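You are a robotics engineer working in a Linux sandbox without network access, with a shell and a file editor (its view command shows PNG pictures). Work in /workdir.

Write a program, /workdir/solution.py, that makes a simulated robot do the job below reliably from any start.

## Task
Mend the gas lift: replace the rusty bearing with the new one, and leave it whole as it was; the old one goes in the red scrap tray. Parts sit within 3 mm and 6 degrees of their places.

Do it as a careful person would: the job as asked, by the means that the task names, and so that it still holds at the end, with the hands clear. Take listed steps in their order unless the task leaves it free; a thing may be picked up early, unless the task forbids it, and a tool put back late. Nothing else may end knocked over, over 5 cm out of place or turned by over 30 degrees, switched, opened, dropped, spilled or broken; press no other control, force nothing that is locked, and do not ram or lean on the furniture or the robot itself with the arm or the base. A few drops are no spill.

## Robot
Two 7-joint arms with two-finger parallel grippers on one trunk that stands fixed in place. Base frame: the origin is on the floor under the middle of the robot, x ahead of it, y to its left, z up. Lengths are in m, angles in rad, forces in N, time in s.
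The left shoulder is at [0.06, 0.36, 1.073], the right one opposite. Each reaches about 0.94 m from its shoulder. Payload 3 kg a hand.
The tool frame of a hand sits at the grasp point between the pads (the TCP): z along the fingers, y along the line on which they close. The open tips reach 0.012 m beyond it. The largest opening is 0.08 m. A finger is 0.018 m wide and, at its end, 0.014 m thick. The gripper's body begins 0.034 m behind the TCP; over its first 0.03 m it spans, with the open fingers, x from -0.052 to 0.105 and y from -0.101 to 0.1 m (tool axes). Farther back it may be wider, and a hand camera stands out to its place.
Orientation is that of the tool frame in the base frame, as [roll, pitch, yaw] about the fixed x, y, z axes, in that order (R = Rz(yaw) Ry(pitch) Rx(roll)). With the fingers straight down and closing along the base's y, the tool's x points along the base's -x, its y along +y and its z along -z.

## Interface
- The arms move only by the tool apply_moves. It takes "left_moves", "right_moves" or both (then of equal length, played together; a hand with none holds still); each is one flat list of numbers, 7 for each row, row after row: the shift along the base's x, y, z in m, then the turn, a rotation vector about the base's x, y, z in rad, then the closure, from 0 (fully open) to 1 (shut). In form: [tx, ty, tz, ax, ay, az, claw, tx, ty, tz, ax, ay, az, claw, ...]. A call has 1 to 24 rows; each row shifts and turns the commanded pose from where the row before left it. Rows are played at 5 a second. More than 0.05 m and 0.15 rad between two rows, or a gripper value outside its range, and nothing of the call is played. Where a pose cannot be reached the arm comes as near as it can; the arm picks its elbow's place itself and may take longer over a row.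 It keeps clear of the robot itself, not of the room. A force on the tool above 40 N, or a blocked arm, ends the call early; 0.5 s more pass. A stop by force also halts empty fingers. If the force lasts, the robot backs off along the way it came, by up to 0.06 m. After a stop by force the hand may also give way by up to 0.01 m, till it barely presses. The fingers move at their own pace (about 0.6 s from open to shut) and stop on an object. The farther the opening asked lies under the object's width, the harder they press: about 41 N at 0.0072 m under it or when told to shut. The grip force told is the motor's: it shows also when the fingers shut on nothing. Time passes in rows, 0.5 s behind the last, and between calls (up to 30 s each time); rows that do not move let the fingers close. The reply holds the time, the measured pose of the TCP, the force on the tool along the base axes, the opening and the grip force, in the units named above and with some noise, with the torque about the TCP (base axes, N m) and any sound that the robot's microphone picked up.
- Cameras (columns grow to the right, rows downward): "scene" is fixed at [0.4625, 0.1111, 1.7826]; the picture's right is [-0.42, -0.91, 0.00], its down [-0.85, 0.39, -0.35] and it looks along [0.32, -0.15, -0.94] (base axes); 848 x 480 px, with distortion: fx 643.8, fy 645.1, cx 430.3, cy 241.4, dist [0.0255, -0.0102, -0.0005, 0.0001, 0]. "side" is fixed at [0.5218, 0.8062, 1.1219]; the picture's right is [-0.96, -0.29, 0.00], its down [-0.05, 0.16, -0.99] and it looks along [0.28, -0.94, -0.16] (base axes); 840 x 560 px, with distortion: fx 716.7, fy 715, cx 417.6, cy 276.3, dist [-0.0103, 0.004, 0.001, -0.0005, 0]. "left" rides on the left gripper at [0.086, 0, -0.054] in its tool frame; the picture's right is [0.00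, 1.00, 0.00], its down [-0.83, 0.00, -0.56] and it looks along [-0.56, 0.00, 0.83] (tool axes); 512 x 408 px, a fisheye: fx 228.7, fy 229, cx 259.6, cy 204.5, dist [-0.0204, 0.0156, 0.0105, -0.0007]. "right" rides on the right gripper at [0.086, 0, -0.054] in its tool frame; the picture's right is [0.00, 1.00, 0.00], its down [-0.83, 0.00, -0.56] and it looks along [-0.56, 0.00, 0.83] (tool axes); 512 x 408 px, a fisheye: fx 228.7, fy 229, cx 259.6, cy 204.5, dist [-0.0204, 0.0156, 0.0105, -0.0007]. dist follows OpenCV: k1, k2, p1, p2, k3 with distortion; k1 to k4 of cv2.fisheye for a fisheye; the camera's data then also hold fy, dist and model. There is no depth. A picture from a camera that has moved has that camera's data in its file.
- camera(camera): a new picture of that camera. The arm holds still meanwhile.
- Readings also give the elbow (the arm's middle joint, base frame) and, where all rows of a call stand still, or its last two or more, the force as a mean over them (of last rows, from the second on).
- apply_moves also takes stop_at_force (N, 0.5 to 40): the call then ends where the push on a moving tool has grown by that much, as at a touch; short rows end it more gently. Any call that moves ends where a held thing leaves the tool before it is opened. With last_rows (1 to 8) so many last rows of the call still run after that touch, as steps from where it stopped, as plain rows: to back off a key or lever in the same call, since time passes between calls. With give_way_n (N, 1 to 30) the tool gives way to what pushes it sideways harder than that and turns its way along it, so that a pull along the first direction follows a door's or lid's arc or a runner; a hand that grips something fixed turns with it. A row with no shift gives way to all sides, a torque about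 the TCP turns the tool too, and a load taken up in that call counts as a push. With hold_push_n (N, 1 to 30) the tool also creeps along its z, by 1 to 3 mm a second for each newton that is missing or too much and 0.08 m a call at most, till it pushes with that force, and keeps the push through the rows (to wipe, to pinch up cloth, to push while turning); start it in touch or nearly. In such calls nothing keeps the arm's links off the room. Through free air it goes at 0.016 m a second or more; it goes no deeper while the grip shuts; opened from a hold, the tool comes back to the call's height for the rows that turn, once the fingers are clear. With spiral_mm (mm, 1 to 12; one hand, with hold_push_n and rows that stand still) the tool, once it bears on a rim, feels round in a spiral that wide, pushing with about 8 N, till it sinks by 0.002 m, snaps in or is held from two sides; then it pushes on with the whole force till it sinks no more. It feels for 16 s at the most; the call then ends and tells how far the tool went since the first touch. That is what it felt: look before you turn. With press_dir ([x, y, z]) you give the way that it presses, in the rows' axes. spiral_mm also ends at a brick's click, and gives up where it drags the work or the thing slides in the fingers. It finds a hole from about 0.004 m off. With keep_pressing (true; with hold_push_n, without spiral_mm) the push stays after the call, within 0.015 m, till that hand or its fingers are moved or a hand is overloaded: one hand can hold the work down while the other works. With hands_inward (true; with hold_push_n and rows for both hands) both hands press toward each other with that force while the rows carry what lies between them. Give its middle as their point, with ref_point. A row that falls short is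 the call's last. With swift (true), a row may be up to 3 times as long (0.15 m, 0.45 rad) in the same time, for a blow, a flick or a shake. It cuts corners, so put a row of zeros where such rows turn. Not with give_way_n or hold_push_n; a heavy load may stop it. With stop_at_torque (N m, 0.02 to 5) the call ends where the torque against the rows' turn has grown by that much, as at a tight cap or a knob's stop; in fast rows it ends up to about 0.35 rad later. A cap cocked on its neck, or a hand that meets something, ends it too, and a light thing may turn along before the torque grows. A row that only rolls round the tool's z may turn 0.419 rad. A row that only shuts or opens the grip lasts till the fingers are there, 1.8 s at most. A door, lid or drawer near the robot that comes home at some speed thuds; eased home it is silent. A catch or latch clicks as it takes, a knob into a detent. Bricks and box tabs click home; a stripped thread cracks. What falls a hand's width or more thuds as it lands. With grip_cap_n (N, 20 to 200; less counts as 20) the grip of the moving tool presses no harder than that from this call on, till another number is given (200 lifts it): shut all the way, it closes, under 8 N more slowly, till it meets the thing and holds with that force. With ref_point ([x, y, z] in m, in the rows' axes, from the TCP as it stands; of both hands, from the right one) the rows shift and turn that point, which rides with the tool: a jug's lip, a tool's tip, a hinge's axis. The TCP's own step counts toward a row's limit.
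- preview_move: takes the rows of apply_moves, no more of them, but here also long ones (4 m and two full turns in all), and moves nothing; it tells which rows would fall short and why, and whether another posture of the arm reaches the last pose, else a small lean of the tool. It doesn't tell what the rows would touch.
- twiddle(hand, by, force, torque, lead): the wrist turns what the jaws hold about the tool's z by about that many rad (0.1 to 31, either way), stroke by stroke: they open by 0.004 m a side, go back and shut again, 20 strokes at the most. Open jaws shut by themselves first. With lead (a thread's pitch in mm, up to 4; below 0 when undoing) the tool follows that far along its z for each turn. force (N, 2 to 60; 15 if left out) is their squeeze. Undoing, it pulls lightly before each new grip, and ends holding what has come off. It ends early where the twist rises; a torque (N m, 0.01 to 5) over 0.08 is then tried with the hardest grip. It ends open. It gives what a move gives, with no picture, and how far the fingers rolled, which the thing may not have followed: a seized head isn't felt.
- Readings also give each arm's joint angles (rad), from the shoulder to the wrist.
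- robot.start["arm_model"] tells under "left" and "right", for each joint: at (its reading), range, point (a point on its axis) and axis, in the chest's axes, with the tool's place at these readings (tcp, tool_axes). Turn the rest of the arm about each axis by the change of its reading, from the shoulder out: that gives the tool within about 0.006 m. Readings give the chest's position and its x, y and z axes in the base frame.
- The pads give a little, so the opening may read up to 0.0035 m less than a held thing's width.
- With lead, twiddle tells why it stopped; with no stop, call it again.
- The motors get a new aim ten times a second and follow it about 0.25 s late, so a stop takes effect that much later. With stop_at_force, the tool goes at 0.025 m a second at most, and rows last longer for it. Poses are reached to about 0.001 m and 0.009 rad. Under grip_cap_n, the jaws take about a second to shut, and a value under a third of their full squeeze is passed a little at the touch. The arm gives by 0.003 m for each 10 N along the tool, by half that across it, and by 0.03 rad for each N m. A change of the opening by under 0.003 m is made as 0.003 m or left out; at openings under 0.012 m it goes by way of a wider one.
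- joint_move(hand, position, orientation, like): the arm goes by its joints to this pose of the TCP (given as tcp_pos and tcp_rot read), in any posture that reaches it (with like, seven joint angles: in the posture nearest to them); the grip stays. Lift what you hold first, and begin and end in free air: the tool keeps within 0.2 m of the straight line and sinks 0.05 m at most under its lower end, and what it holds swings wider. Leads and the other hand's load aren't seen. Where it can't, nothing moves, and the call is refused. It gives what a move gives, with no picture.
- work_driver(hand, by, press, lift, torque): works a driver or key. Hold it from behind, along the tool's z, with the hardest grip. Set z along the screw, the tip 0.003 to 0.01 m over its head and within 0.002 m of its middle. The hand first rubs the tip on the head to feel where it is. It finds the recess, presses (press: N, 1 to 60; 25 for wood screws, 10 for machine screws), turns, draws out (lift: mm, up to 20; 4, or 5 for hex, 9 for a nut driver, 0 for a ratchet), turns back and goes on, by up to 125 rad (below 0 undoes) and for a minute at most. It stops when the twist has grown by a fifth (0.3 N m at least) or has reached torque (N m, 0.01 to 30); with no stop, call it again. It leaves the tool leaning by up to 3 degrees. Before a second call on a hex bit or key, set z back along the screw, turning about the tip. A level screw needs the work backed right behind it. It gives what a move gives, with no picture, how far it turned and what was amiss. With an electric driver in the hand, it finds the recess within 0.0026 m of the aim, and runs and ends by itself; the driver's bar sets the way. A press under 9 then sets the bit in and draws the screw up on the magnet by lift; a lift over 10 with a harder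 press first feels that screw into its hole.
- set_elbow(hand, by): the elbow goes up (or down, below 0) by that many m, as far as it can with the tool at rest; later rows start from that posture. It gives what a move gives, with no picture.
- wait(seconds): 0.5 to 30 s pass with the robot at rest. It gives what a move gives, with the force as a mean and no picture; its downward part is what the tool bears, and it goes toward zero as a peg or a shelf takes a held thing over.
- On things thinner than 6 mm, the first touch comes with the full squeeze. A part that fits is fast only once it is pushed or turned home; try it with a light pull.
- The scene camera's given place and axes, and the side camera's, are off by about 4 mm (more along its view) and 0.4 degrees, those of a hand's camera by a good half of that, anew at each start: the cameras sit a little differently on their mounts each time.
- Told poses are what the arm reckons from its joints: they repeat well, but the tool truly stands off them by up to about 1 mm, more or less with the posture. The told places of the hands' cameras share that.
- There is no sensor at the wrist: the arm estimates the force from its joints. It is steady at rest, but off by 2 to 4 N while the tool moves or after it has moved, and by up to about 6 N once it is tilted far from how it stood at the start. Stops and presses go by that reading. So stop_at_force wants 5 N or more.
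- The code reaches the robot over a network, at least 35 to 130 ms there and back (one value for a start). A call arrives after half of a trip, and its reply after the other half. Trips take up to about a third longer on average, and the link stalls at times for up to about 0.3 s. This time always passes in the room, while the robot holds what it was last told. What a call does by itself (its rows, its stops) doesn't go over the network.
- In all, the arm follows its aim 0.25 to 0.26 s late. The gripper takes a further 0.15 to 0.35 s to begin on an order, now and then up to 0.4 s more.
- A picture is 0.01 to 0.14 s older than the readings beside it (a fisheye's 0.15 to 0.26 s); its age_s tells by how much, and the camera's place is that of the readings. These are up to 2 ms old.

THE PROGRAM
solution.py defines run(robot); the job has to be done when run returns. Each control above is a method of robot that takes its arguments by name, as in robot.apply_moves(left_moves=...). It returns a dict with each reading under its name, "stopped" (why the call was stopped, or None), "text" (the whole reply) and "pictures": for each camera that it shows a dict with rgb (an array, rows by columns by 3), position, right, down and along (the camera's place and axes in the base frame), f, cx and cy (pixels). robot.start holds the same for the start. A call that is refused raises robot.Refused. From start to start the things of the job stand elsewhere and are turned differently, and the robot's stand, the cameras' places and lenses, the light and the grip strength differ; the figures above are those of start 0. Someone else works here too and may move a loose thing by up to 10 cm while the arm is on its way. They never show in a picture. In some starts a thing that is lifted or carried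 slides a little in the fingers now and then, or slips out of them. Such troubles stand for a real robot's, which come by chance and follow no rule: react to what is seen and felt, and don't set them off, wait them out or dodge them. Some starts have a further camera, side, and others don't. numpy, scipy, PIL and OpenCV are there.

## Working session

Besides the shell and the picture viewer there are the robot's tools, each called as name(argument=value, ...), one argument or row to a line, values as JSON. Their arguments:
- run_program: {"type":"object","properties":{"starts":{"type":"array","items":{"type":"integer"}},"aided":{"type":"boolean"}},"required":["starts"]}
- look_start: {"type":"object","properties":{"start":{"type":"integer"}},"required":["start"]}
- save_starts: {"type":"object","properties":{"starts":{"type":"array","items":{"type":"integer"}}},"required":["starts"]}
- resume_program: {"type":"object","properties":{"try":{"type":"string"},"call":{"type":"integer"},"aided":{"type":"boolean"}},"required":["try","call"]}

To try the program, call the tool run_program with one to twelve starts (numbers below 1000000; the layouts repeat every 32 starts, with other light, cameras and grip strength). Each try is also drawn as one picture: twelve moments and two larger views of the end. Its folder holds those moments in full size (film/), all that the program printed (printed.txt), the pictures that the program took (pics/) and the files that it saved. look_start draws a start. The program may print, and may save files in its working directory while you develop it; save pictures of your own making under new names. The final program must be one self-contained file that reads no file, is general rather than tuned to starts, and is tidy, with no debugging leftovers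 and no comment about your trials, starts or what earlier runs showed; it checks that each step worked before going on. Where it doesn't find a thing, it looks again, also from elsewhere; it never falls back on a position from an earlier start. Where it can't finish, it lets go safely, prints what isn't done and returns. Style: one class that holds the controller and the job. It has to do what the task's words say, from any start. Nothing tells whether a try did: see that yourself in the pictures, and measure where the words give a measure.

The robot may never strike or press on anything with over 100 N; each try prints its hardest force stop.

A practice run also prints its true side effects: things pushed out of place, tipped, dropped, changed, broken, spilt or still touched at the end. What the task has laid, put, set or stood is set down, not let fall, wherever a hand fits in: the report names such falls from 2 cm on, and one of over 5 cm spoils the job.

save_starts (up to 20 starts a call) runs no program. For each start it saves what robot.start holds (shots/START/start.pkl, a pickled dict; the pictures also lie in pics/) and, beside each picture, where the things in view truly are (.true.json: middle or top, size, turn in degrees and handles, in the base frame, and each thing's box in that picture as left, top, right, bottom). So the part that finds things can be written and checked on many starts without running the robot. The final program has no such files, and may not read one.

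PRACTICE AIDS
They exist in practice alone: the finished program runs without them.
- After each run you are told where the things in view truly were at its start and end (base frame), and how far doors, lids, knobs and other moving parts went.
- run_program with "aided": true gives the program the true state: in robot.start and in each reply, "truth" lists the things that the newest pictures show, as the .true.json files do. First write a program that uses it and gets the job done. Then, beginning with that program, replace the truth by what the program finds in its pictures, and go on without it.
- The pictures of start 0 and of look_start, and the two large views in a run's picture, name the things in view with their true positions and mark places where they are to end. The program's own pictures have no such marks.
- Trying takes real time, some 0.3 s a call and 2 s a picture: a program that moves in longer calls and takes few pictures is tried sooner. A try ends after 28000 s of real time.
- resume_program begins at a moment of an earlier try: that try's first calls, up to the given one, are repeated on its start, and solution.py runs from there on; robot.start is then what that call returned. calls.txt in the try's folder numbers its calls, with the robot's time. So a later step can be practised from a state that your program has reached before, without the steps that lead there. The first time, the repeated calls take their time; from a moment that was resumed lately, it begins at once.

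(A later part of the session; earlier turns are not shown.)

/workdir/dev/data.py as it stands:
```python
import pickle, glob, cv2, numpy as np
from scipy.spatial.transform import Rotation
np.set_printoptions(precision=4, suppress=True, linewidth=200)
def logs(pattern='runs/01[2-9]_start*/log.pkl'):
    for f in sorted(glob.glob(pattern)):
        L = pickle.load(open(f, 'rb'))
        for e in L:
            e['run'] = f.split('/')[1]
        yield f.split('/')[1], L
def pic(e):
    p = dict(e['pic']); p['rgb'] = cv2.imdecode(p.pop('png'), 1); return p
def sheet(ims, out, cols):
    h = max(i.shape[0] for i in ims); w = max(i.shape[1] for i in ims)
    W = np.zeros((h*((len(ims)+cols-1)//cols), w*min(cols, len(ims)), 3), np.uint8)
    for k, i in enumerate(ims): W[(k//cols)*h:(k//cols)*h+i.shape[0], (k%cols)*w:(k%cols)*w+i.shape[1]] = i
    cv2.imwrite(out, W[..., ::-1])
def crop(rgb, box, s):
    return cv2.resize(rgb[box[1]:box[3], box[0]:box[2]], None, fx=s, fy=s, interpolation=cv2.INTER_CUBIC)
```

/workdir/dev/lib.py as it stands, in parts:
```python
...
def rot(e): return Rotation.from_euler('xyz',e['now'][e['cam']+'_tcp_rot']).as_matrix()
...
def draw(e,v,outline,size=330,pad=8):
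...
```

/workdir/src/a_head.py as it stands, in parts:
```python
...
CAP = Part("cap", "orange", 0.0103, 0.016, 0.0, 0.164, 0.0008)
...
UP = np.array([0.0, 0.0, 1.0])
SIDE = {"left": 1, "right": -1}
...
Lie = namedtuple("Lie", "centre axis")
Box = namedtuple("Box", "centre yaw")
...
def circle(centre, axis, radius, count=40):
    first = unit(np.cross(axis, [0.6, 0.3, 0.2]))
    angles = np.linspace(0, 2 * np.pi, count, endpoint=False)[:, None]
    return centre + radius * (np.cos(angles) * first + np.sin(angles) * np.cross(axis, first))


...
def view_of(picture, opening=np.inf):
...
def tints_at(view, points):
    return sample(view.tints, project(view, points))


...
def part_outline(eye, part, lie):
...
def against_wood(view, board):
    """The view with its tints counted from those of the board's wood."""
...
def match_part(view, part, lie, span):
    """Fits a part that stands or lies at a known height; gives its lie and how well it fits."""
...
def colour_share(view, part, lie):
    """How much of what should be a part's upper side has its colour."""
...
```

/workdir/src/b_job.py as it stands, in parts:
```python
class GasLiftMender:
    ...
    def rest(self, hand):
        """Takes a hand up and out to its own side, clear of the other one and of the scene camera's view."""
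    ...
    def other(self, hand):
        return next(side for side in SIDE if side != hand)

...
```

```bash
        way = np.linspace(start, goal, int(apart(goal, start) / 0.015 + np.abs(goal - start)[3:].max() / 0.15) + 2)
        way[:, 2] = max(start[2], goal[2])
        while way[0, 2] < self.floor() + 0.3 and not all(self.passes(hand, pose, points) for pose in way):
            way[:, 2] += 0.01
        for pose in (way[0], way[-1], goal):
            if np.abs(pose - self.pose[hand]).max() > 1e-4:
                self.go(hand, pose)
        if np.linalg.norm(self.tcp(hand) - goal[:3]) > 0.005:
            raise Trouble(f"the {hand} arm fell short")

    def rest(self, hand):
        """Takes a hand up and out to its own side, clear of the other one and of the scene camera's view."""
        place = self.shoulder[hand] + [0.36, SIDE[hand] * 0.08, 0.02]
        goal = np.r_[place, self.heading(hand, place), TILTS[0]]
        if np.abs(goal - self.pose[hand]).max() > 0.01:
            if self.pose[hand][2] < goal[2] - 0.08:
                self.go(hand, raised(self.pose[hand], goal[2] - 0.08 - self.pose[hand][2]))
            self.go(hand, goal, step=0.045)

    def other(self, hand):
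        return next(side for side in SIDE if side != hand)

    def use(self, hand):
        self.rest(self.other(hand))
        if hand not in self.camera_error:
            self.calibrate(hand)

    def choose_spot(self, part, near, users):
        """A free spot on the board that each (hand, tilts) of `users` can work at, and the first one's yaw there."""
        points = self.obstacles(but=part)
        spots = box_grid(self.board, BOARD - 0.085, 0.01).reshape(-1, 3)
        room = np.array([apart(points, spot).min() for spot in spots])
        spots = spots[(room > part.radius + 0.035) & (depth_inside(self.tray, TRAY, spots) < 0)]
        for margin, most_roll in ((0.025, 0.4), (0.008, 1.3)):
            for spot in spots[np.argsort(apart(spots, near))]:
                yaws = []
                for hand, tilts in users:
                    pose = self.work_pose(hand, spot, part, points, tilts, margin)
                    if pose is None or abs(pose[3] - self.heading(hand, spot)) > most_roll:
                        break
                    yaws.append(pose[3])
                else:
                    return spot, yaws[0]
        raise Stuck(f"there is no free spot for the {part.name}")

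    # ---- looking ----

    def picture(self, camera):
        self.pause(0.5)
        picture = self.robot.camera(camera=camera)["pictures"][camera]
        if camera not in SIDE:
            return view_of(picture)
        view = view_of(picture, 0 if self.grip[camera] else self.opening(camera))
        return view._replace(place=view.place - self.axes(camera) @ self.camera_error.get(camera, np.zeros(3)))

    def look(self, camera):
        return against_wood(self.picture(camera), self.board)

    def calibrate(self, hand):
        """Finds how far a hand's camera sits off its told place, from the finger pads seen against the table."""
        self.ask_opening(hand, 0.06)
        for aside in (0.15, 0.05, 0.25):
            place = self.board.centre + [0, SIDE[hand] * aside, 0.28]
            self.travel(hand, np.r_[place, self.heading(hand, place), np.pi / 4])
            view, axes = self.picture(hand), self.axes(hand)
            view = view._replace(place=(view.place - self.tcp(hand)) @ axes, axes=view.axes @ axes, opening=np.inf)
            points, directions, shown = pads_outline(self.opening(hand))
            error, score = match(view, lambda shift: (points + shift, directions, shown), [0.008] * 3, dark_inside=True)
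            if score > 0.7:
                self.camera_error[hand] = error
                return
        raise Stuck(f"the {hand} camera does not show its fingers")

    def look_down(self, hand, place, height):
        """A hand's view of a place from about a height over the board."""
        tilts = [self.pose[hand][4]] if self.grip[hand] else np.radians([15, 29, 40])
        yaw, points = self.heading(hand, place), self.obstacles()
        for rise, back, tilt in itertools.product(np.arange(0, 0.16, 0.03), (0.04, 0.08, 0.14, 0.2), tilts):
            pose = np.r_[np.r_[place[:2], self.floor() + height + rise] - back * level(yaw), yaw, tilt]
            if self.reaches(hand, pose) and self.passes(hand, pose, points):
                self.use(hand)
                self.travel(hand, pose)
                return self.look(hand)
        raise Trouble(f"the {hand} hand cannot look there")

    def nearer_hand(self, place):
        return min(SIDE, key=lambda hand: apart(self.shoulder[hand], place))

    def wide_views(self):
        """Views of the whole table: the scene camera's, and then the hands' from high up."""
        for hand in SIDE:
            self.rest(hand)
        yield self.picture("scene")
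        for ahead, hand in itertools.product((0.52, 0.62), SIDE):
            self.rest(self.other(hand))
            place = self.shoulder[hand] + [ahead, -SIDE[hand] * 0.2, 0.05]
            self.go(hand, np.r_[place, self.heading(hand, place), TILTS[-1]], step=0.045)
            yield self.picture(hand)

    def survey(self):
        """Finds the board, the lift, the tray and the new bearing."""
        for view in self.wide_views():
            self.board = find_board(view, self.chest + [0.7, 0, -0.3])
            if self.board:
                view = against_wood(view, self.board)
                self.base, self.tray = find_box(view, self.board, BASE, "blue"), find_box(view, self.board, TRAY, "red")
                if self.base and self.tray:
                    break
        else:
            raise Stuck("the board with the lift and the tray is not to be found")
        self.lost[NEW] = self.board.centre
        self.spot(NEW, view, self.board.centre, 0.3)
        self.main = min(SIDE, key=lambda hand: apart(self.shoulder[hand], self.base.centre)
                        - 0.2 * apart(self.shoulder[hand], self.tray.centre))
        self.use(self.main)
        self.find_lift()
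        self.feel_height()

    def shift_all(self, shift):
        self.board, self.base, self.tray = (Box(box.centre + shift, box.yaw) for box in (self.board, self.base, self.tray))
        self.loose = {part: Lie(lie.centre + shift, lie.axis) for part, lie in self.loose.items()}

    def find_lift(self):
        """Takes the place of the lift from close above, and corrects the other places by as much."""
        for height in (0.28, 0.32, 0.25):
            view = self.look_down(self.main, self.base.centre - 0.03 * self.away(), height)
            base = find_box(view, self.board, BASE, "blue", height_doubt=0.025)
            if base:
                self.shift_all(base.centre - self.base.centre)
                lie, score = match_part(view, CAP, self.seated(CAP), 0.006)
                if score > 0.35:
                    self.base = Box(np.r_[lie.centre[:2], base.centre[2]], base.yaw)
                    return
        raise Stuck("the lift's cap is not to be found")

    def feel_height(self):
        """Takes the exact height of the lift from a light touch on its cap."""
        hand, tilt = self.main, self.rod_tilts()[0]
        yaw = self.heading(hand, self.base.centre)
        edge = tool_axes(yaw, tilt) @ [-0.009, 0, 0.012]
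        pose = np.r_[self.rod(CAP.seat + CAP.height) - edge, yaw, tilt]
        self.ask_opening(hand, 0)
        for _ in range(3):
            self.travel(hand, raised(pose, 0.015))
            touched = self.go(hand, raised(pose, -0.012), step=0.003, touch=5)
            error = self.tcp(hand)[2] - pose[2]
            if touched and abs(error) < 0.007:
                self.shift_all(UP * error)
                self.go(hand, raised(pose, 0.03))
                return
        raise Stuck("the cap is not felt where it was seen")

    def spot(self, part, view, near, span, fallen=False):
        """Looks for a loose part in a view and notes where it is; tells whether it was found."""
        for lie, score in self.sightings(part, view, near, span, fallen):
            if score > 0.5 - 0.1 * (part is COLUMN):
                self.loose[part] = lie
                self.lost.pop(part, None)
                return True
        return False

    def sightings(self, part, view, near, span, fallen):
        """The likely lies of a part in a view, but for those on the leaflet or at another part's place."""
        others = [lie.centre for other, lie in self.loose.items() if other is not part] + [self.base.centre]
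        found = [(lie, score) for lie, score in find_part(view, part, near, span, self.ground, fallen)
                 if (lie.centre - self.board.centre) @ self.away() < BOARD[1] / 2 + 0.05
                 and apart(np.array(others), lie.centre).min() > 0.018]
        return sorted(found, key=lambda fit: -fit[1] - 0.05 * (fit[0].axis[2] > 0))

    def see_loose(self, part, hand):
        """Finds a loose part again from where the hand is."""
        view, last = self.look(hand), self.loose[part]
        fallen = last.axis[2] <= 0
        if not (self.spot(part, view, last.centre, 0.03, fallen) or self.spot(part, view, last.centre, 0.13, fallen)):
            self.lost[part] = self.loose.pop(part).centre
            raise Trouble(f"the {part.name} is not where it was")
        return view

    def see_tray(self, hand):
        for height in (0.11, 0.2):
            view = self.look_down(hand, self.tray.centre, height)
            tray = find_box(view, self.board, TRAY, "red")
            if tray:
                self.tray = tray
                return view
        raise Trouble("the tray is not where it was")

    def over_rod(self, part, tilt):
        """The pose from which the main hand sees a part on the rod."""
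        return raised(self.rod_pose(part, tilt), max(ROD_TOP + 0.025 - part.seat - part.tips, 0.04))

    def on_rod(self, part, view):
        """Where a part shows at its seat on the rod, or None."""
        lie, score = match_part(view, part, self.seated(part), 0.006)
        return lie if score > 0.3 else None

    def search(self, part):
        """Looks for a lost part all over the table, and closely at whatever may be it."""
        last, tried = self.lost[part], []
        for view in self.wide_views():
            sightings = self.sightings(part, against_wood(view, self.board), self.board.centre, 0.45, True)
            leads = [lie.centre for lie, score in sightings if score > 0.3 and apart(lie.centre, last) < 0.5]
            for place in [*leads[:40], last]:
                if all(apart(place, earlier) > 0.05 for earlier in tried):
                    tried.append(place)
                    hand = self.nearer_hand(place)
                    self.ask_opening(hand, 0.06)
                    if self.spot(part, self.look_down(hand, place, 0.12), place, 0.1, True):
                        return
        raise Stuck(f"the {part.name} is not to be found")

    def take_stock(self):
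        """Finds out anew what is on the rod, and where the tray and the loose parts are."""
        doubtful = [part for part, place in self.lost.items() if apart(place, self.base.centre) < 0.04]
        for part in doubtful:
            self.use(self.main)
            self.ask_opening(self.main, 0.06)
            self.travel(self.main, raised(self.over_rod(part, self.rod_tilts()[0]), 0.015))
            if self.on_rod(part, self.look(self.main)):
                self.stack.append(part)
                del self.lost[part]
        for view in self.wide_views():
            view = against_wood(view, self.board)
            tray = find_box(view, self.board, TRAY, "red")
            if tray:
                self.tray = Box(np.r_[tray.centre[:2], self.floor() + TRAY[2]], tray.yaw)
                break
        else:
            raise Stuck("the tray is not to be found")
        for part, lie in list(self.loose.items()):
            if not any(score > 0.3 and apart(seen.centre, lie.centre) < 0.03
                       for seen, score in self.sightings(part, view, lie.centre, 0.05, lie.axis[2] <= 0)):
                self.lost[part] = self.loose.pop(part).centre
        for part in list(self.lost):
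            self.search(part)

    # ---- handling ----

    def reach_for(self, hand, part, pose):
        self.go(hand, np.r_[pose[:2], self.pose[hand][2], pose[3:]])
        self.go(hand, pose, step=0.005, touch=6)
        if self.tcp(hand)[2] > pose[2] + 0.003:
            raise Trouble(f"the hand met something over the {part.name}")

    def shut_on(self, hand, part, lie):
        self.set_opening(hand, 0)
        if not self.fits_fingers(hand, part):
            raise Trouble(f"the fingers did not meet the {part.name}")
        axes = tool_axes(*self.pose[hand][3:])
        centre = (lie.centre - self.tcp(hand)) @ axes
        self.grip[hand] = Grip(part, centre * [1, 0, 1], lie.axis @ axes)

    def let_go(self, hand):
        self.check_hold(hand)
        self.grip[hand] = None
        self.set_opening(hand, self.opening(hand) + 0.014)

    def pose_for(self, hand, centre, yaw, tilt):
        """The pose that brings the held part's centre to a place."""
        return np.r_[centre - tool_axes(yaw, tilt) @ self.grip[hand].centre, yaw, tilt]

    def grip_top(self):
        """Takes hold of the topmost part on the rod."""
        hand, part, tilt = self.main, self.stack[-1], self.rod_tilts()[0]
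        self.use(hand)
        self.ask_opening(hand, 2 * part.radius + 0.022)
        self.travel(hand, self.over_rod(part, tilt))
        lie = self.on_rod(part, self.look(hand))
        if lie is None:
            self.lost[self.stack.pop()] = self.base.centre
            raise Trouble(f"the {part.name} is not on the rod")
        if part is CAP or apart(lie.centre, self.base.centre) > 0.0025:
            self.base = Box(np.r_[lie.centre[:2], self.base.centre[2]], self.base.yaw)
        self.reach_for(hand, part, self.rod_pose(part, tilt))
        self.shut_on(hand, part, self.seated(part))
        self.stack.pop()

    def draw_off(self):
        """Lifts the held part clear of the rod."""
        hand, part = self.main, self.grip[self.main].part
        pose = raised(self.rod_pose(part, self.pose[hand][4]), max(ROD_TOP + 0.015 - part.seat, 0.04))
        self.go(hand, np.r_[self.pose[hand][:2], pose[2], self.pose[hand][3:]], step=0.004 if part is CAP else 0.01)
        if self.tcp(hand)[2] < pose[2] - 0.005:
            raise Trouble(f"the {part.name} does not come off")
        self.cap_fast = False

    def pick_up(self, part, users):
        """Takes a loose part with the first (hand, tilts) that can get at it; gives that hand."""
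        for _ in range(4):
            lie = self.loose[part]
            place, points = lie.centre - UP * part.height / 2, self.obstacles(but=part)
            options = ((hand, self.work_pose(hand, place, part, points, tilts, margin, self.put_yaw.get((part, hand), ())))
                       for margin in (0.008, 0.002) for hand, tilts in users)
            hand, pose = next((option for option in options if option[1] is not None), (None, None))
            if hand is None:
                raise Stuck(f"no hand can get at the {part.name}")
            self.use(hand)
            self.ask_opening(hand, 2 * part.radius + 0.016)
            self.travel(hand, raised(pose, HOVER + part.height - part.tips))
            self.see_loose(part, hand)
            shift = self.loose[part].centre - lie.centre
            if np.linalg.norm(shift) < 0.005:
                break
        else:
            raise Trouble(f"the {part.name} does not stay at one place")
        self.reach_for(hand, part, pose + [*shift, 0, 0])
        self.shut_on(hand, part, self.loose[part])
        del self.loose[part]
        self.go(hand, raised(self.pose[hand], 0.025), step=0.01)
        return hand

    def set_down(self, hand, place, yaw):
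        part = self.grip[hand].part
        lie = Lie(place + UP * part.height / 2, UP)
        pose = self.pose_for(hand, lie.centre, yaw, self.pose[hand][4])
        self.travel(hand, raised(pose, 0.035))
        self.go(hand, raised(pose, -0.006), step=0.004, touch=5)
        if self.tcp(hand)[2] > pose[2] + 0.012:
            raise Trouble(f"something is in the way of the {part.name}")
        self.let_go(hand)
        self.loose[part] = lie
        self.put_yaw[part, hand] = [yaw]
        self.go(hand, raised(pose, HOVER + part.height - part.tips))
        self.see_loose(part, hand)

    def put_on(self):
        """Threads the held part onto the rod, down to its seat."""
        hand, part = self.main, self.grip[self.main].part
        pose = self.pose_for(hand, self.seated(part).centre, self.heading(hand, self.base.centre), self.pose[hand][4])
        self.travel(hand, raised(pose, ROD_TOP + 0.02 - part.seat))
        self.heard = ""
        self.go(hand, raised(pose, -0.005), step=0.004, touch=6)
        for attempt in range(4):
            over = self.tcp(hand)[2] - pose[2]
            if over < 0.0025 or (attempt and over < min(0.009, ROD_TOP - part.seat)):
                break
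            stopped = self.play(hand, [np.zeros(6)] * 3, hold_push_n=8, spiral_mm=4, press_dir=[0, 0, -1])
            self.take_measured_aim(hand)
            if "left the tool" in stopped:
                raise Trouble(stopped)
        else:
            raise Trouble(f"the {part.name} does not go onto the rod")
        self.leave_on_rod()

    def leave_on_rod(self):
        """Lets go of a part at its seat, the cap after pressing it home, and sees that it sits there."""
        hand, part = self.main, self.grip[self.main].part
        if part is CAP:
            self.press_home()
        self.let_go(hand)
        self.stack.append(part)
        self.go(hand, np.r_[self.pose[hand][:2], self.over_rod(part, self.pose[hand][4])[2], self.pose[hand][3:]], step=0.015)
        lie = self.on_rod(part, self.look(hand))
        if lie is None or apart(lie.centre, self.base.centre) > 0.0035:
            self.lost[self.stack.pop()] = self.base.centre
            raise Trouble(f"the {part.name} is not at its seat")

    def press_home(self):
        """Presses the cap till it snaps on, and tries it with a light pull."""
        hand = self.main
        for _ in range(16):
            if "snap" in self.heard or self.now[hand + "_wrist_force"][2] > 38:
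                break
            self.go(hand, raised(self.pose[hand], -0.002))
        slack = np.r_[self.pose[hand][:2], self.tcp(hand)[2], self.pose[hand][3:]]
        self.go(hand, slack, step=0.005)
        before = self.tcp(hand)[2]
        self.go(hand, raised(slack, 0.005), step=0.002)
        self.cap_fast = self.tcp(hand)[2] < before + 0.0025
        self.go(hand, slack, step=0.002)
        if not self.cap_fast:
            raise Trouble("the cap does not hold")

    # ---- the job ----

    def park(self, hand):
        """Sets the held part down on the board beside the lift."""
        near = self.rod(0) + [0, SIDE[hand] * 0.15, 0]
        self.set_down(hand, *self.choose_spot(self.grip[hand].part, near, [(hand, [self.pose[hand][4]])]))

    def pass_on(self, hand, tilts):
        """Sets the held part down where the other hand can take it."""
        near = self.rod(0) - [0.05, SIDE[self.main] * 0.1, 0]
        users = [(hand, [self.pose[hand][4]]), (self.other(hand), tilts)]
        self.set_down(hand, *self.choose_spot(self.grip[hand].part, near, users))

    def tray_pose(self, hand, tilts):
        place = np.r_[self.tray.centre[:2], self.floor() + TRAY_FLOOR]
        return self.work_pose(hand, place, OLD, self.obstacles(but=OLD), tilts, 0.003)

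    def scrap(self, hand):
        """Lays the held rusty bearing in the tray, or where the other hand can take it there."""
        if self.tray_pose(hand, [self.pose[hand][4]]) is not None:
            self.see_tray(hand)
        pose = self.tray_pose(hand, [self.pose[hand][4]])
        if pose is None:
            self.pass_on(hand, TILTS[:1])
        else:
            self.set_down(hand, np.r_[pose[:2], self.floor() + TRAY_FLOOR], pose[3])
            self.see_tray(hand)

    def scrapped(self):
        return OLD in self.loose and depth_inside(self.tray, TRAY, self.loose[OLD].centre) > 0.005

    def advance(self):
        """Does the step that is due; tells whether there was one."""
        if self.stack != MENDED[:len(self.stack)]:
            part = self.stack[-1]
            self.grip_top()
            self.draw_off()
            (self.scrap if part is OLD else self.park)(self.main)
        elif not self.scrapped():
            nearer = self.nearer_hand(self.tray.centre)
            users = [(hand, [tilt for tilt in TILTS if self.tray_pose(hand, [tilt]) is not None])
                     for hand in (nearer, self.other(nearer))]
            if not any(tilts for _, tilts in users):
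                raise Stuck("no hand can get at the tray")
            self.scrap(self.pick_up(OLD, users + [(hand, TILTS) for hand in SIDE]))
        elif self.stack != MENDED:
            hand = self.pick_up(MENDED[len(self.stack)], [(self.main, self.rod_tilts()), (self.other(self.main), TILTS)])
            if hand == self.main:
                self.put_on()
            else:
                self.pass_on(hand, self.rod_tilts()[:1])
        elif not self.cap_fast:
            self.grip_top()
            self.heard = ""
            self.leave_on_rod()
        else:
            self.take_stock()
            return not self.scrapped()
        return True

    def free_hands(self):
        """Sets down what a hand still holds, and notes where a part was lost."""
        self.pause(1.5)
        for hand, grip in self.grip.items():
            if grip and self.fits_fingers(hand, grip.part):
                if apart(self.tcp(hand), self.base.centre) < 0.02:
                    self.draw_off()
                self.park(hand)
            elif grip:
                self.grip[hand] = None
                self.lost[grip.part] = self.tcp(hand)
                self.cap_fast = False
            if self.claw[hand] == 1:
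                self.set_opening(hand, self.opening(hand) + 0.014)

    def run(self):
        troubles = 0
        try:
            self.survey()
            upset = NEW in self.lost
            for _ in range(60):
                try:
                    if upset:
                        self.free_hands()
                        self.take_stock()
                        upset = False
                    if not self.advance():
                        print("The gas lift is mended, and the rusty bearing is in the tray.")
                        break
                except Trouble as trouble:
                    print(f"Trying again: {trouble}")
                    troubles, upset = troubles + 1, True
                    if troubles > 14:
                        raise Stuck("too many attempts failed") from trouble
            else:
                raise Stuck("the steps do not come to an end")
        except (Stuck, Trouble, self.robot.Refused) as reason:
            print(f"Not done: {reason}")
        for hand in SIDE:
            self.rest(hand)

E
cat > src/c_tail.py <<'E'

def run(robot):
    GasLiftMender(robot).run()
E
cat > dev/logtail.py <<'E'

import pickle, time, traceback
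np.set_printoptions(precision=4, suppress=True, linewidth=200)
NAMES = {CAP: 'retaining cap', WASHER: 'nylon washer', COLUMN: 'lift column', OLD: 'rusty bearing', NEW: 'new bearing'}
class Spy:
    def __init__(self, robot): self.r = robot; self.start = robot.start; self.Refused = robot.Refused; self.n = 0; self.last = None; self.truth = {}
    def __getattr__(self, k):
        def call(**a):
            rep = getattr(self.r, k)(**a); self.n += 1; self.last = rep
            for t in rep.get('truth') or []: self.truth[t['name']] = t
            return rep
        return call
class Logged(GasLiftMender):
    def __init__(self, robot):
        super().__init__(Spy(robot)); self.log = []; self.verbose = False
    def say(self, *a): print('  [%d t=%.0f]' % (self.robot.n, self.now['time_s']), *a)
    def picture(self, cam):
        v = super().picture(cam); p = dict(self.robot.last['pictures'][cam]); p['png'] = cv2.imencode('.png', p.pop('rgb'))[1]
        import inspect; fr = [f.function for f in inspect.stack(0)[1:6] if f.function not in ('look', 'picture', 'wrap')]
        self.log.append(dict(cam=cam, tag=fr[0], by=fr, n=self.robot.n, pic=p, truth=dict(self.robot.truth), now={k: v for k, v in self.now.items() if k not in ('pictures', 'truth', 'arm_model')}, cal=dict(self.camera_error),
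            state=dict(board=self.board and tuple(self.board), base=self.base and tuple(self.base), tray=self.tray and tuple(self.tray), stack=[q.name for q in self.stack], loose={q.name: tuple(l) for q, l in self.loose.items()}, lost={q.name: l for q, l in self.lost.items()}, grip={h: g and (g.part.name, g.centre, g.axis) for h, g in self.grip.items()}, pose=dict(self.pose), main=self.main, claw=dict(self.claw), aim=dict(self.aim), cap_fast=self.cap_fast)))
        return v
    def play(self, hand, steps, **o):
        r = super().play(hand, steps, **o)
        heard = [l for l in self.now['text'].splitlines() if l.startswith('heard')]
        if heard or self.verbose or 'spiral_mm' in o or (r and "row's line" not in r): self.say(hand, self.tcp(hand), 'F', self.now[hand+'_wrist_force'], heard, 'SPIRAL' if 'spiral_mm' in o else '', r[:130], ('dz %.1f' % (sum(s[2] for s in steps)*1000)) if self.verbose else '')
        return r
    def press_home(self):
        self.verbose = True
        try: super().press_home()
        finally: self.verbose = False
    def err(self, part, lie):
        t = self.robot.truth.get(NAMES[part])
        return '' if t is None else 'err %s tilt %s' % (((lie.centre - t['centre'])*1000).round(1), t['tilt'])
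    def spot(self, part, view, near, span, fallen=False):
        self.seen = None; ok = super().spot(part, view, near, span, fallen)
        self.say('spot', part.name, span, ok, [round(float(s), 2) for l, s in self.seen[:3]], *((self.loose[part].centre, self.loose[part].axis.round(2), self.err(part, self.loose[part])) if ok else ()))
        return ok
    def sightings(self, *a):
        self.seen = super().sightings(*a); return self.seen
    def on_rod(self, part, view):
        lie, s = match_part(view, part, self.seated(part), 0.006)
        self.say('on_rod', part.name, round(s, 2), ((lie.centre - self.seated(part).centre)*1000).round(1)[:2], self.err(part, lie))
        return super().on_rod(part, view)
    def calibrate(self, hand):
        super().calibrate(hand); self.say('cal', hand, self.camera_error[hand]*1000)
    def shift_all(self, s):
        super().shift_all(s); self.say('shift', (s*1000).round(1), 'base', self.base.centre, 'floor %.4f' % self.floor())
    def see_tray(self, hand):
        v = super().see_tray(hand); t = self.robot.truth.get('red scrap tray')
        self.say('tray', hand, self.tray.centre, t and ((self.tray.centre - t['top'])*1000).round(1)); return v
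    def put_on(self):
        self.say('put_on', self.grip[self.main].part.name, (self.grip[self.main].centre*1000).round(1)); super().put_on()

def run(robot):
    m = Logged(robot)
    try: m.run(); print('END', m.now['time_s'], 'cpu', round(time.process_time()))
    except Exception: traceback.print_exc()
    finally: pickle.dump(m.log, open('log.pkl', 'wb'))
E
cat > dev/build.sh <<'E'
#!/bin/sh
# build.sh final | dev [extra]
cd /workdir
if [ "$1" = final ]; then cat src/a_head.py src/b_job.py src/c_tail.py > solution.py; else cat src/a_head.py src/b_job.py dev/logtail.py $2 > solution.py; fi
python3 -m py_compile solution.py && wc -l solution.py
E
chmod +x dev/build.sh; dev/build.sh dev; python3 dev/t4.py | tail -12
```

```text
1136 solution.py
cap [0.17 0.03 0.62] [0.43 0.49 0.02] 0.58
washer [0.02 0.01 0.73] [0.45 1.09 0.04] 0.62
column [ 0.06 -0.17  0.57] [0.82 0.88 0.06] 0.41
rusty bearing [ 0.1  -0.37  0.48] [0.4  0.99 0.05] 0.39
new bearing [-0.74 -0.26  0.5 ] [0.68 0.75 0.06] 0.37
cap over washer 0.0
washer over column 0.0
cap over column 0.0
column over rusty bearing 0.01
new bearing over rusty bearing 0.2
column over new bearing 0.04
rusty bearing over new bearing 0.0
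```

```bash
cd /workdir; python3 - <<'E'
s=open('src/b_job.py').read()
s=s.replace('''        for ahead, hand in itertools.product((0.52, 0.62), SIDE):
            self.rest(self.other(hand))
''','''        for ahead, hand in itertools.product((0.52, 0.62), SIDE):
            self.rest(self.other(hand))
            self.rest(hand)
''')
open('src/b_job.py','w').write(s)
E
dev/build.sh dev
```

```text
1137 solution.py
```

run_program(
  starts=[1,10],
  aided=true,
)

```text
start 1: the program ran to its end; ended at 282 s after 187 calls; force stops 0; side effects: none; picture: runs/014_start1/film.png
truly, at the start (base frame, m): clamped gas cylinder middle [0.694, 0.143, 0.834], turned -119.0 degrees; new bearing middle [0.659, -0.128, 0.755], turned -135.0 degrees; lift column middle [0.694, 0.143, 0.851], turned -119.0 degrees; nylon washer middle [0.694, 0.143, 0.908], turned -119.0 degrees; retaining cap middle [0.694, 0.143, 0.921], turned -119.0 degrees; red scrap tray top [0.746, -0.12, 0.753], turned -89.0 degrees; scrap tray middle [0.746, -0.12, 0.76], turned -89.0 degrees
truly, at the end (base frame, m): clamped gas cylinder middle [0.694, 0.143, 0.834], turned -119.0 degrees; new bearing middle [0.694, 0.143, 0.893], turned -120.0 degrees; lift column middle [0.695, 0.143, 0.851], turned -124.0 degrees; nylon washer middle [0.694, 0.143, 0.908], turned -125.0 degrees; retaining cap middle [0.694, 0.143, 0.921], turned -120.0 degrees; rusty bearing middle [0.746, -0.119, 0.759], turned -132.0 degrees; red scrap tray top [0.746, -0.12, 0.753], turned -89.0 degrees
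t [ 5.2672 -1.1327  0.4796]
  [89 t=134] spot rusty bearing 0.03 True [0.75] [ 0.6202 -0.0238  0.7551] [0. 0. 1.] err [1.2 0.2 0.1] tilt 0
  [97 t=144] tray right [ 0.7461 -0.1191  0.7699] [ 0.1  0.9 16.9]
  [104 t=153] spot rusty bearing 0.03 True [0.66] [ 0.747  -0.1174  0.7591] [0. 0. 1.] err [1.  1.6 0.1] tilt 0
  [108 t=156] tray right [ 0.7468 -0.1189  0.7697] [ 0.8  1.1 16.7]
  [114 t=170] spot new bearing 0.03 True [0.75] [ 0.6593 -0.1277  0.7551] [0. 0. 1.] err [0.3 0.3 0.1] tilt 0
  [118 t=176] put_on new bearing [-5.3  0.   8.1]
  [122 t=188] left [0.6965 0.1426 0.9023] F [0.3, 0.0, 0.5] [] SPIRAL stopped in row 3 (left hand): it sank and bears again, or is held from two sides; the commanded pose is now the measured one 
  [126 t=192] on_rod new bearing 0.59 [-0.9  0.2] err [0.5 0.5 0.1] tilt 0
  [130 t=196] spot column 0.03 True [0.65] [0.769  0.2642 0.8016] [0. 0. 1.] err [1.  0.2 0.6] tilt 0
  [134 t=203] put_on column [-10.5   0.   39. ]
  [142 t=219] on_rod column 0.63 [0.4 0.2] err [0.8 0.5 0.6] tilt 0
  [146 t=224] spot washer 0.03 True [0.72] [0.7484 0.3438 0.7531] [0. 0. 1.] err [ 0.4 -0.2  0.1] tilt 0
  [150 t=230] put_on washer [-3.3 -0.   9.8]
  [154 t=243] left [0.6952 0.1428 0.9181] F [1.8, 0.8, -0.5] [] SPIRAL stopped in row 3 (left hand): it sank and bears again, or is held from two sides; the commanded pose is now the measured one 
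  [158 t=247] on_rod washer 0.68 [-0.8 -0.1] err [0.6 0.2 0.1] tilt 0
  [162 t=251] spot cap 0.03 True [0.77] [0.6774 0.3033 0.7571] [0. 0. 1.] err [0.4 0.3 0.1] tilt 0
  [166 t=258] put_on cap [-1.1 -0.   5.8]
  [170 t=265] left [0.6949 0.1435 0.928 ] F [-0.9, 0.5, 4.8] []   dz -2.0
  [171 t=265] left [0.6951 0.1434 0.9279] F [-2.1, 1.0, 8.2] []   dz -2.0
  [172 t=266] left [0.6951 0.1434 0.9279] F [-1.0, 0.5, 11.2] []   dz -2.0
  [173 t=267] left [0.6951 0.1433 0.9278] F [-2.4, 0.8, 14.6] []   dz -2.0
  [174 t=268] left [0.6951 0.1432 0.9278] F [-3.5, 1.3, 18.0] []   dz -2.0
  [175 t=268] left [0.6952 0.143  0.9277] F [-4.9, 1.7, 21.2] []   dz -2.0
  [176 t=269] left [0.695  0.1431 0.9272] F [-8.2, 3.6, 25.5] ['heard: snap']   dz -2.0
  [177 t=270] left [0.6949 0.1431 0.9267] F [-0.9, -0.3, 1.4] []   dz 13.2
  [178 t=272] left [0.6949 0.1431 0.9267] F [-0.8, -0.8, -12.0] []   dz 5.0
  [179 t=273] left [0.6949 0.1431 0.9268] F [-5.2, 0.8, -4.1] []   dz -5.0
  [183 t=277] on_rod cap 0.65 [ 0.3 -0.1] err [1.7 0.2 0.1] tilt 0
The gas lift is mended, and the rusty bearing is in the tray.
END 281.8 cpu 3

start 10: the program ran to its end; ended at 326 s after 209 calls; force stops 0; side effects: none; picture: runs/014_start10/film.png
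truly, at the start (base frame, m): clamped gas cylinder middle [0.806, 0.211, 0.834], turned -47.0 degrees; new bearing middle [0.791, 0.036, 0.755], turned -150.0 degrees; lift column middle [0.806, 0.211, 0.851], turned -47.0 degrees; nylon washer middle [0.806, 0.211, 0.908], turned -47.0 degrees; retaining cap middle [0.806, 0.211, 0.921], turned -47.0 degrees; red scrap tray top [0.859, -0.082, 0.753], turned -91.0 degrees
truly, at the end (base frame, m): clamped gas cylinder middle [0.806, 0.211, 0.834], turned -47.0 degrees; new bearing middle [0.806, 0.212, 0.893], turned -153.0 degrees; lift column middle [0.806, 0.212, 0.851], turned -48.0 degrees; nylon washer middle [0.806, 0.211, 0.908], turned -47.0 degrees; retaining cap middle [0.806, 0.211, 0.921], turned -46.0 degrees; rusty bearing middle [0.858, -0.083, 0.759], turned -56.0 degrees; red scrap tray top [0.86, -0.082, 0.753], turned -91.0 degrees
t column 0.03 True [0.72] [0.8745 0.3608 0.801 ] [0. 0. 1.] err [ 0.5  0.8 -0. ] tilt 0
  [133 t=207] put_on column [-11.7  -0.   39.1]
  [138 t=222] left [0.8078 0.2117 0.8916] F [0.0, 0.2, -1.6] [] SPIRAL stopped in row 3 (left hand): it sank and bears again, or is held from two sides; the commanded pose is now the measured one 
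  [142 t=226] on_rod column 0.7 [0.7 0.3] err [ 1.4  0.2 -0. ] tilt 0
  [146 t=231] spot washer 0.03 True [0.7, 0.24, 0.23] [0.7412 0.363  0.7525] [0. 0. 1.] err [ 0.2  1.  -0.5] tilt 0
  [150 t=238] put_on washer [-3.1  0.  10. ]
  [154 t=248] left [0.8062 0.2117 0.9178] F [1.3, -0.7, 2.4] [] SPIRAL stopped in row 3 (left hand): it sank and bears again, or is held from two sides; the commanded pose is now the measured one 
  [158 t=252] on_rod washer 0.65 [-0.3  0.2] err [ 1.5  1.1 -0.5] tilt 0
  [162 t=256] spot cap 0.03 True [0.76] [0.8032 0.3723 0.7565] [0. 0. 1.] err [ 1.2  0.3 -0.5] tilt 0
Trying again: the fingers did not meet the cap
  [177 t=281] spot cap 0.1 True [0.71, 0.56, 0.46] [0.7289 0.3696 0.7565] [0. 0. 1.] err [ 0.9  0.6 -0.5] tilt 0
  [181 t=285] spot cap 0.03 True [0.74] [0.7293 0.3699 0.7565] [0. 0. 1.] err [ 1.3  0.9 -0.5] tilt 0
  [185 t=292] put_on cap [0.2 0.  6.7]
  [189 t=304] left [0.8055 0.212  0.9276] F [0.5, -1.0, 2.0] [] SPIRAL stopped in row 3 (left hand): it sank and bears again, or is held from two sides; the commanded pose is now the measured one 
  [190 t=305] left [0.8055 0.2119 0.9275] F [-0.3, -0.6, 4.8] []   dz -2.0
  [191 t=305] left [0.8056 0.2118 0.9275] F [-4.1, -0.8, 8.3] []   dz -2.0
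  [192 t=306] left [0.8056 0.2117 0.9275] F [-5.3, -0.5, 11.1] []   dz -2.0
  [193 t=307] left [0.8056 0.2116 0.9274] F [-6.6, -0.2, 14.2] []   dz -2.0
  [194 t=308] left [0.8056 0.2116 0.9274] F [-7.6, 0.2, 17.2] []   dz -2.0
  [195 t=309] left [0.8056 0.2116 0.9273] F [-9.2, 0.4, 20.1] []   dz -2.0
  [196 t=310] left [0.8057 0.2116 0.9273] F [-10.1, 0.8, 23.0] []   dz -2.0
  [197 t=310] left [0.8057 0.2116 0.9272] F [-11.2, 1.2, 25.9] []   dz -2.0
  [198 t=311] left [0.8051 0.2119 0.9264] F [-10.6, 1.6, 27.9] ['heard: snap']   dz -2.0
  [199 t=313] left [0.8052 0.2119 0.9265] F [-3.5, -1.7, 3.8] []   dz 16.8
  [200 t=314] left [0.8052 0.2119 0.9265] F [-1.9, -3.0, -5.1] []   dz 5.0
  [201 t=315] left [0.8052 0.2119 0.9265] F [-4.0, -2.2, 0.6] []   dz -5.0
  [205 t=320] on_rod cap 0.37 [ 0.5 -0.2] err [ 1.3  0.8 -0.5] tilt 0
The gas lift is mended, and the rusty bearing is in the tray.
END 325.4 cpu 4
```

```bash
cd /workdir; cat >> dev/lib.py <<'E'
def vlog(e):
    h=e['cam']; v=view_of(pic(e)) if h=='scene' else view_of(pic(e),0 if e['state']['grip'][h] else e['now'][h+'_gripper_width'])
    if h!='scene': v=v._replace(place=v.place-rot(e)@e['cal'].get(h,np.zeros(3)))
    return against_wood(v,Box(*e['state']['board'])) if e['state']['board'] else v
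def load(r): return pickle.load(open(f'runs/{r}/log.pkl','rb'))
def seat(e,p): return Lie(np.r_[e['state']['base'][0][:2],e['state']['board'][0][2]+p.seat+p.height/2],UP)
E
cat > /tmp/a.py <<'E'
exec(open('dev/lib.py').read())
ims=[]
for r in ('014_start10','014_start1'):
  for e in load(r):
    if e['tag'] in('leave_on_rod','grip_top','find_lift','look_down') and e['state']['stack'][-1:]==['cap'] and e['cam']!='scene':
        v=vlog(e); l,s=match_part(v,CAP,seat(e,CAP),.006); print(r,e['by'],s,colour_share(v,CAP,l),np.median(tints_at(v,circle(l.centre+UP*.008,UP,.0075)),0)); ims.append(draw(e,v,part_outline(v.place,CAP,l),pad=20))
sheet(ims,'v/a.png',6)
E
python3 /tmp/a.py; head -32 runs/014_start10/printed.txt
```

```text
014_start10 ['look_down', 'find_lift', 'survey', 'run'] 0.5666359587046262 0.75 [ 0.2497 -0.1163 -0.2012]
014_start10 ['grip_top', 'advance', 'run', 'run'] 0.6618053258395561 0.65 [ 0.4823 -0.2284 -0.8553]
014_start10 ['leave_on_rod', 'put_on', 'put_on', 'advance'] 0.36552838632431006 0.275 [ 0.4733 -0.2376 -0.9239]
014_start1 ['look_down', 'find_lift', 'survey', 'run'] 0.13060773789879715 0.275 [-0.1112  0.2352 -0.1064]
014_start1 ['grip_top', 'advance', 'run', 'run'] 0.6431197801696767 0.775 [ 0.4563 -0.2088 -0.8215]
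014_start1 ['leave_on_rod', 'put_on', 'put_on', 'advance'] 0.6455187760051351 0.7 [ 0.4763 -0.2612 -0.8444]
  [6 t=14] spot new bearing 0.3 True [0.69, 0.12] [0.7986 0.0395 0.7447] [0. 0. 1.] err [  7.6   3.5 -10.3] tilt 0
  [10 t=21] cal left [ 2.7869  2.6863 -4.3411]
  [13 t=24] shift [-6.8 -3.2  7.5] base [0.8061 0.2112 0.7688] floor 0.7462
  [16 t=29] shift [0.  0.  2.3] base [0.8061 0.2115 0.7711] floor 0.7485
  [21 t=33] on_rod cap 0.66 [0.7 0.4] err [ 0.8  0.9 -0.5] tilt 0
  [25 t=40] left [0.808  0.212  0.9677] F [0.7, -0.4, -0.5] ['heard: pop']   
  [32 t=50] spot cap 0.03 True [0.8] [0.8033 0.3724 0.7565] [0. 0. 1.] err [ 1.3  0.4 -0.5] tilt 0
  [36 t=55] on_rod washer 0.67 [0.3 0. ] err [ 1.1  1.  -0.5] tilt 0
  [47 t=72] spot washer 0.03 True [0.7, 0.25, 0.21] [0.7411 0.3631 0.7525] [0. 0. 1.] err [ 1.1  1.1 -0.5] tilt 0
  [51 t=77] on_rod column 0.69 [-0.  -0.3] err [ 0.7  0.7 -0. ] tilt 0
  [63 t=98] spot column 0.03 True [0.71] [0.8745 0.3609 0.801 ] [0. 0. 1.] err [ 0.5  0.9 -0. ] tilt 0
  [67 t=102] on_rod rusty bearing 0.39 [ 0.6 -0.2] err [ 1.4  0.7 -0.5] tilt 0
  [79 t=121] spot rusty bearing 0.03 True [0.68] [0.7355 0.0067 0.7545] [0. 0. 1.] err [ 0.5  0.7 -0.5] tilt 0
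  [85 t=135] cal right [0.5647 2.4257 2.7467]
  [89 t=140] spot rusty bearing 0.03 True [0.66] [0.7349 0.0066 0.7545] [0. 0. 1.] err [-0.1  0.6 -0.5] tilt 0
  [97 t=150] tray right [ 0.8599 -0.0821  0.7691] [ 0.9 -0.1 16.1]
  [104 t=159] spot rusty bearing 0.03 True [0.72] [ 0.858  -0.0819  0.7585] [0. 0. 1.] err [ 1.   1.1 -0.5] tilt 0
  [108 t=163] tray right [ 0.8602 -0.0819  0.769 ] [ 0.2  0.1 16. ]
  [114 t=177] spot new bearing 0.03 True [0.6] [0.7927 0.0373 0.7545] [0. 0. 1.] err [ 1.7  1.3 -0.5] tilt 0
  [118 t=184] put_on new bearing [-3.7  0.   9. ]
  [125 t=195] on_rod new bearing 0.53 [0.3 0.7] err [ 1.1  0.6 -0.5] tilt 0
  [129 t=200] spot column 0.03 True [0.72] [0.8745 0.3608 0.801 ] [0. 0. 1.] err [ 0.5  0.8 -0. ] tilt 0
  [133 t=207] put_on column [-11.7  -0.   39.1]
  [138 t=222] left [0.8078 0.2117 0.8916] F [0.0, 0.2, -1.6] [] SPIRAL stopped in row 3 (left hand): it sank and bears again, or is held from two sides; the commanded pose is now the measured one 
  [142 t=226] on_rod column 0.7 [0.7 0.3] err [ 1.4  0.2 -0. ] tilt 0
  [146 t=231] spot washer 0.03 True [0.7, 0.24, 0.23] [0.7412 0.363  0.7525] [0. 0. 1.] err [ 0.2  1.  -0.5] tilt 0
  [150 t=238] put_on washer [-3.1  0.  10. ]
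  [154 t=248] left [0.8062 0.2117 0.9178] F [1.3, -0.7, 2.4] [] SPIRAL stopped in row 3 (left hand): it sank and bears again, or is held from two sides; the commanded pose is now the measured one 
  [158 t=252] on_rod washer 0.65 [-0.3  0.2] err [ 1.5  1.1 -0.5] tilt 0
  [162 t=256] spot cap 0.03 True [0.76] [0.8032 0.3723 0.7565] [0. 0. 1.] err [ 1.2  0.3 -0.5] tilt 0
Trying again: the fingers did not meet the cap
  [177 t=281] spot cap 0.1 True [0.71, 0.56, 0.46] [0.7289 0.3696 0.7565] [0. 0. 1.] err [ 0.9  0.6 -0.5] tilt 0
```

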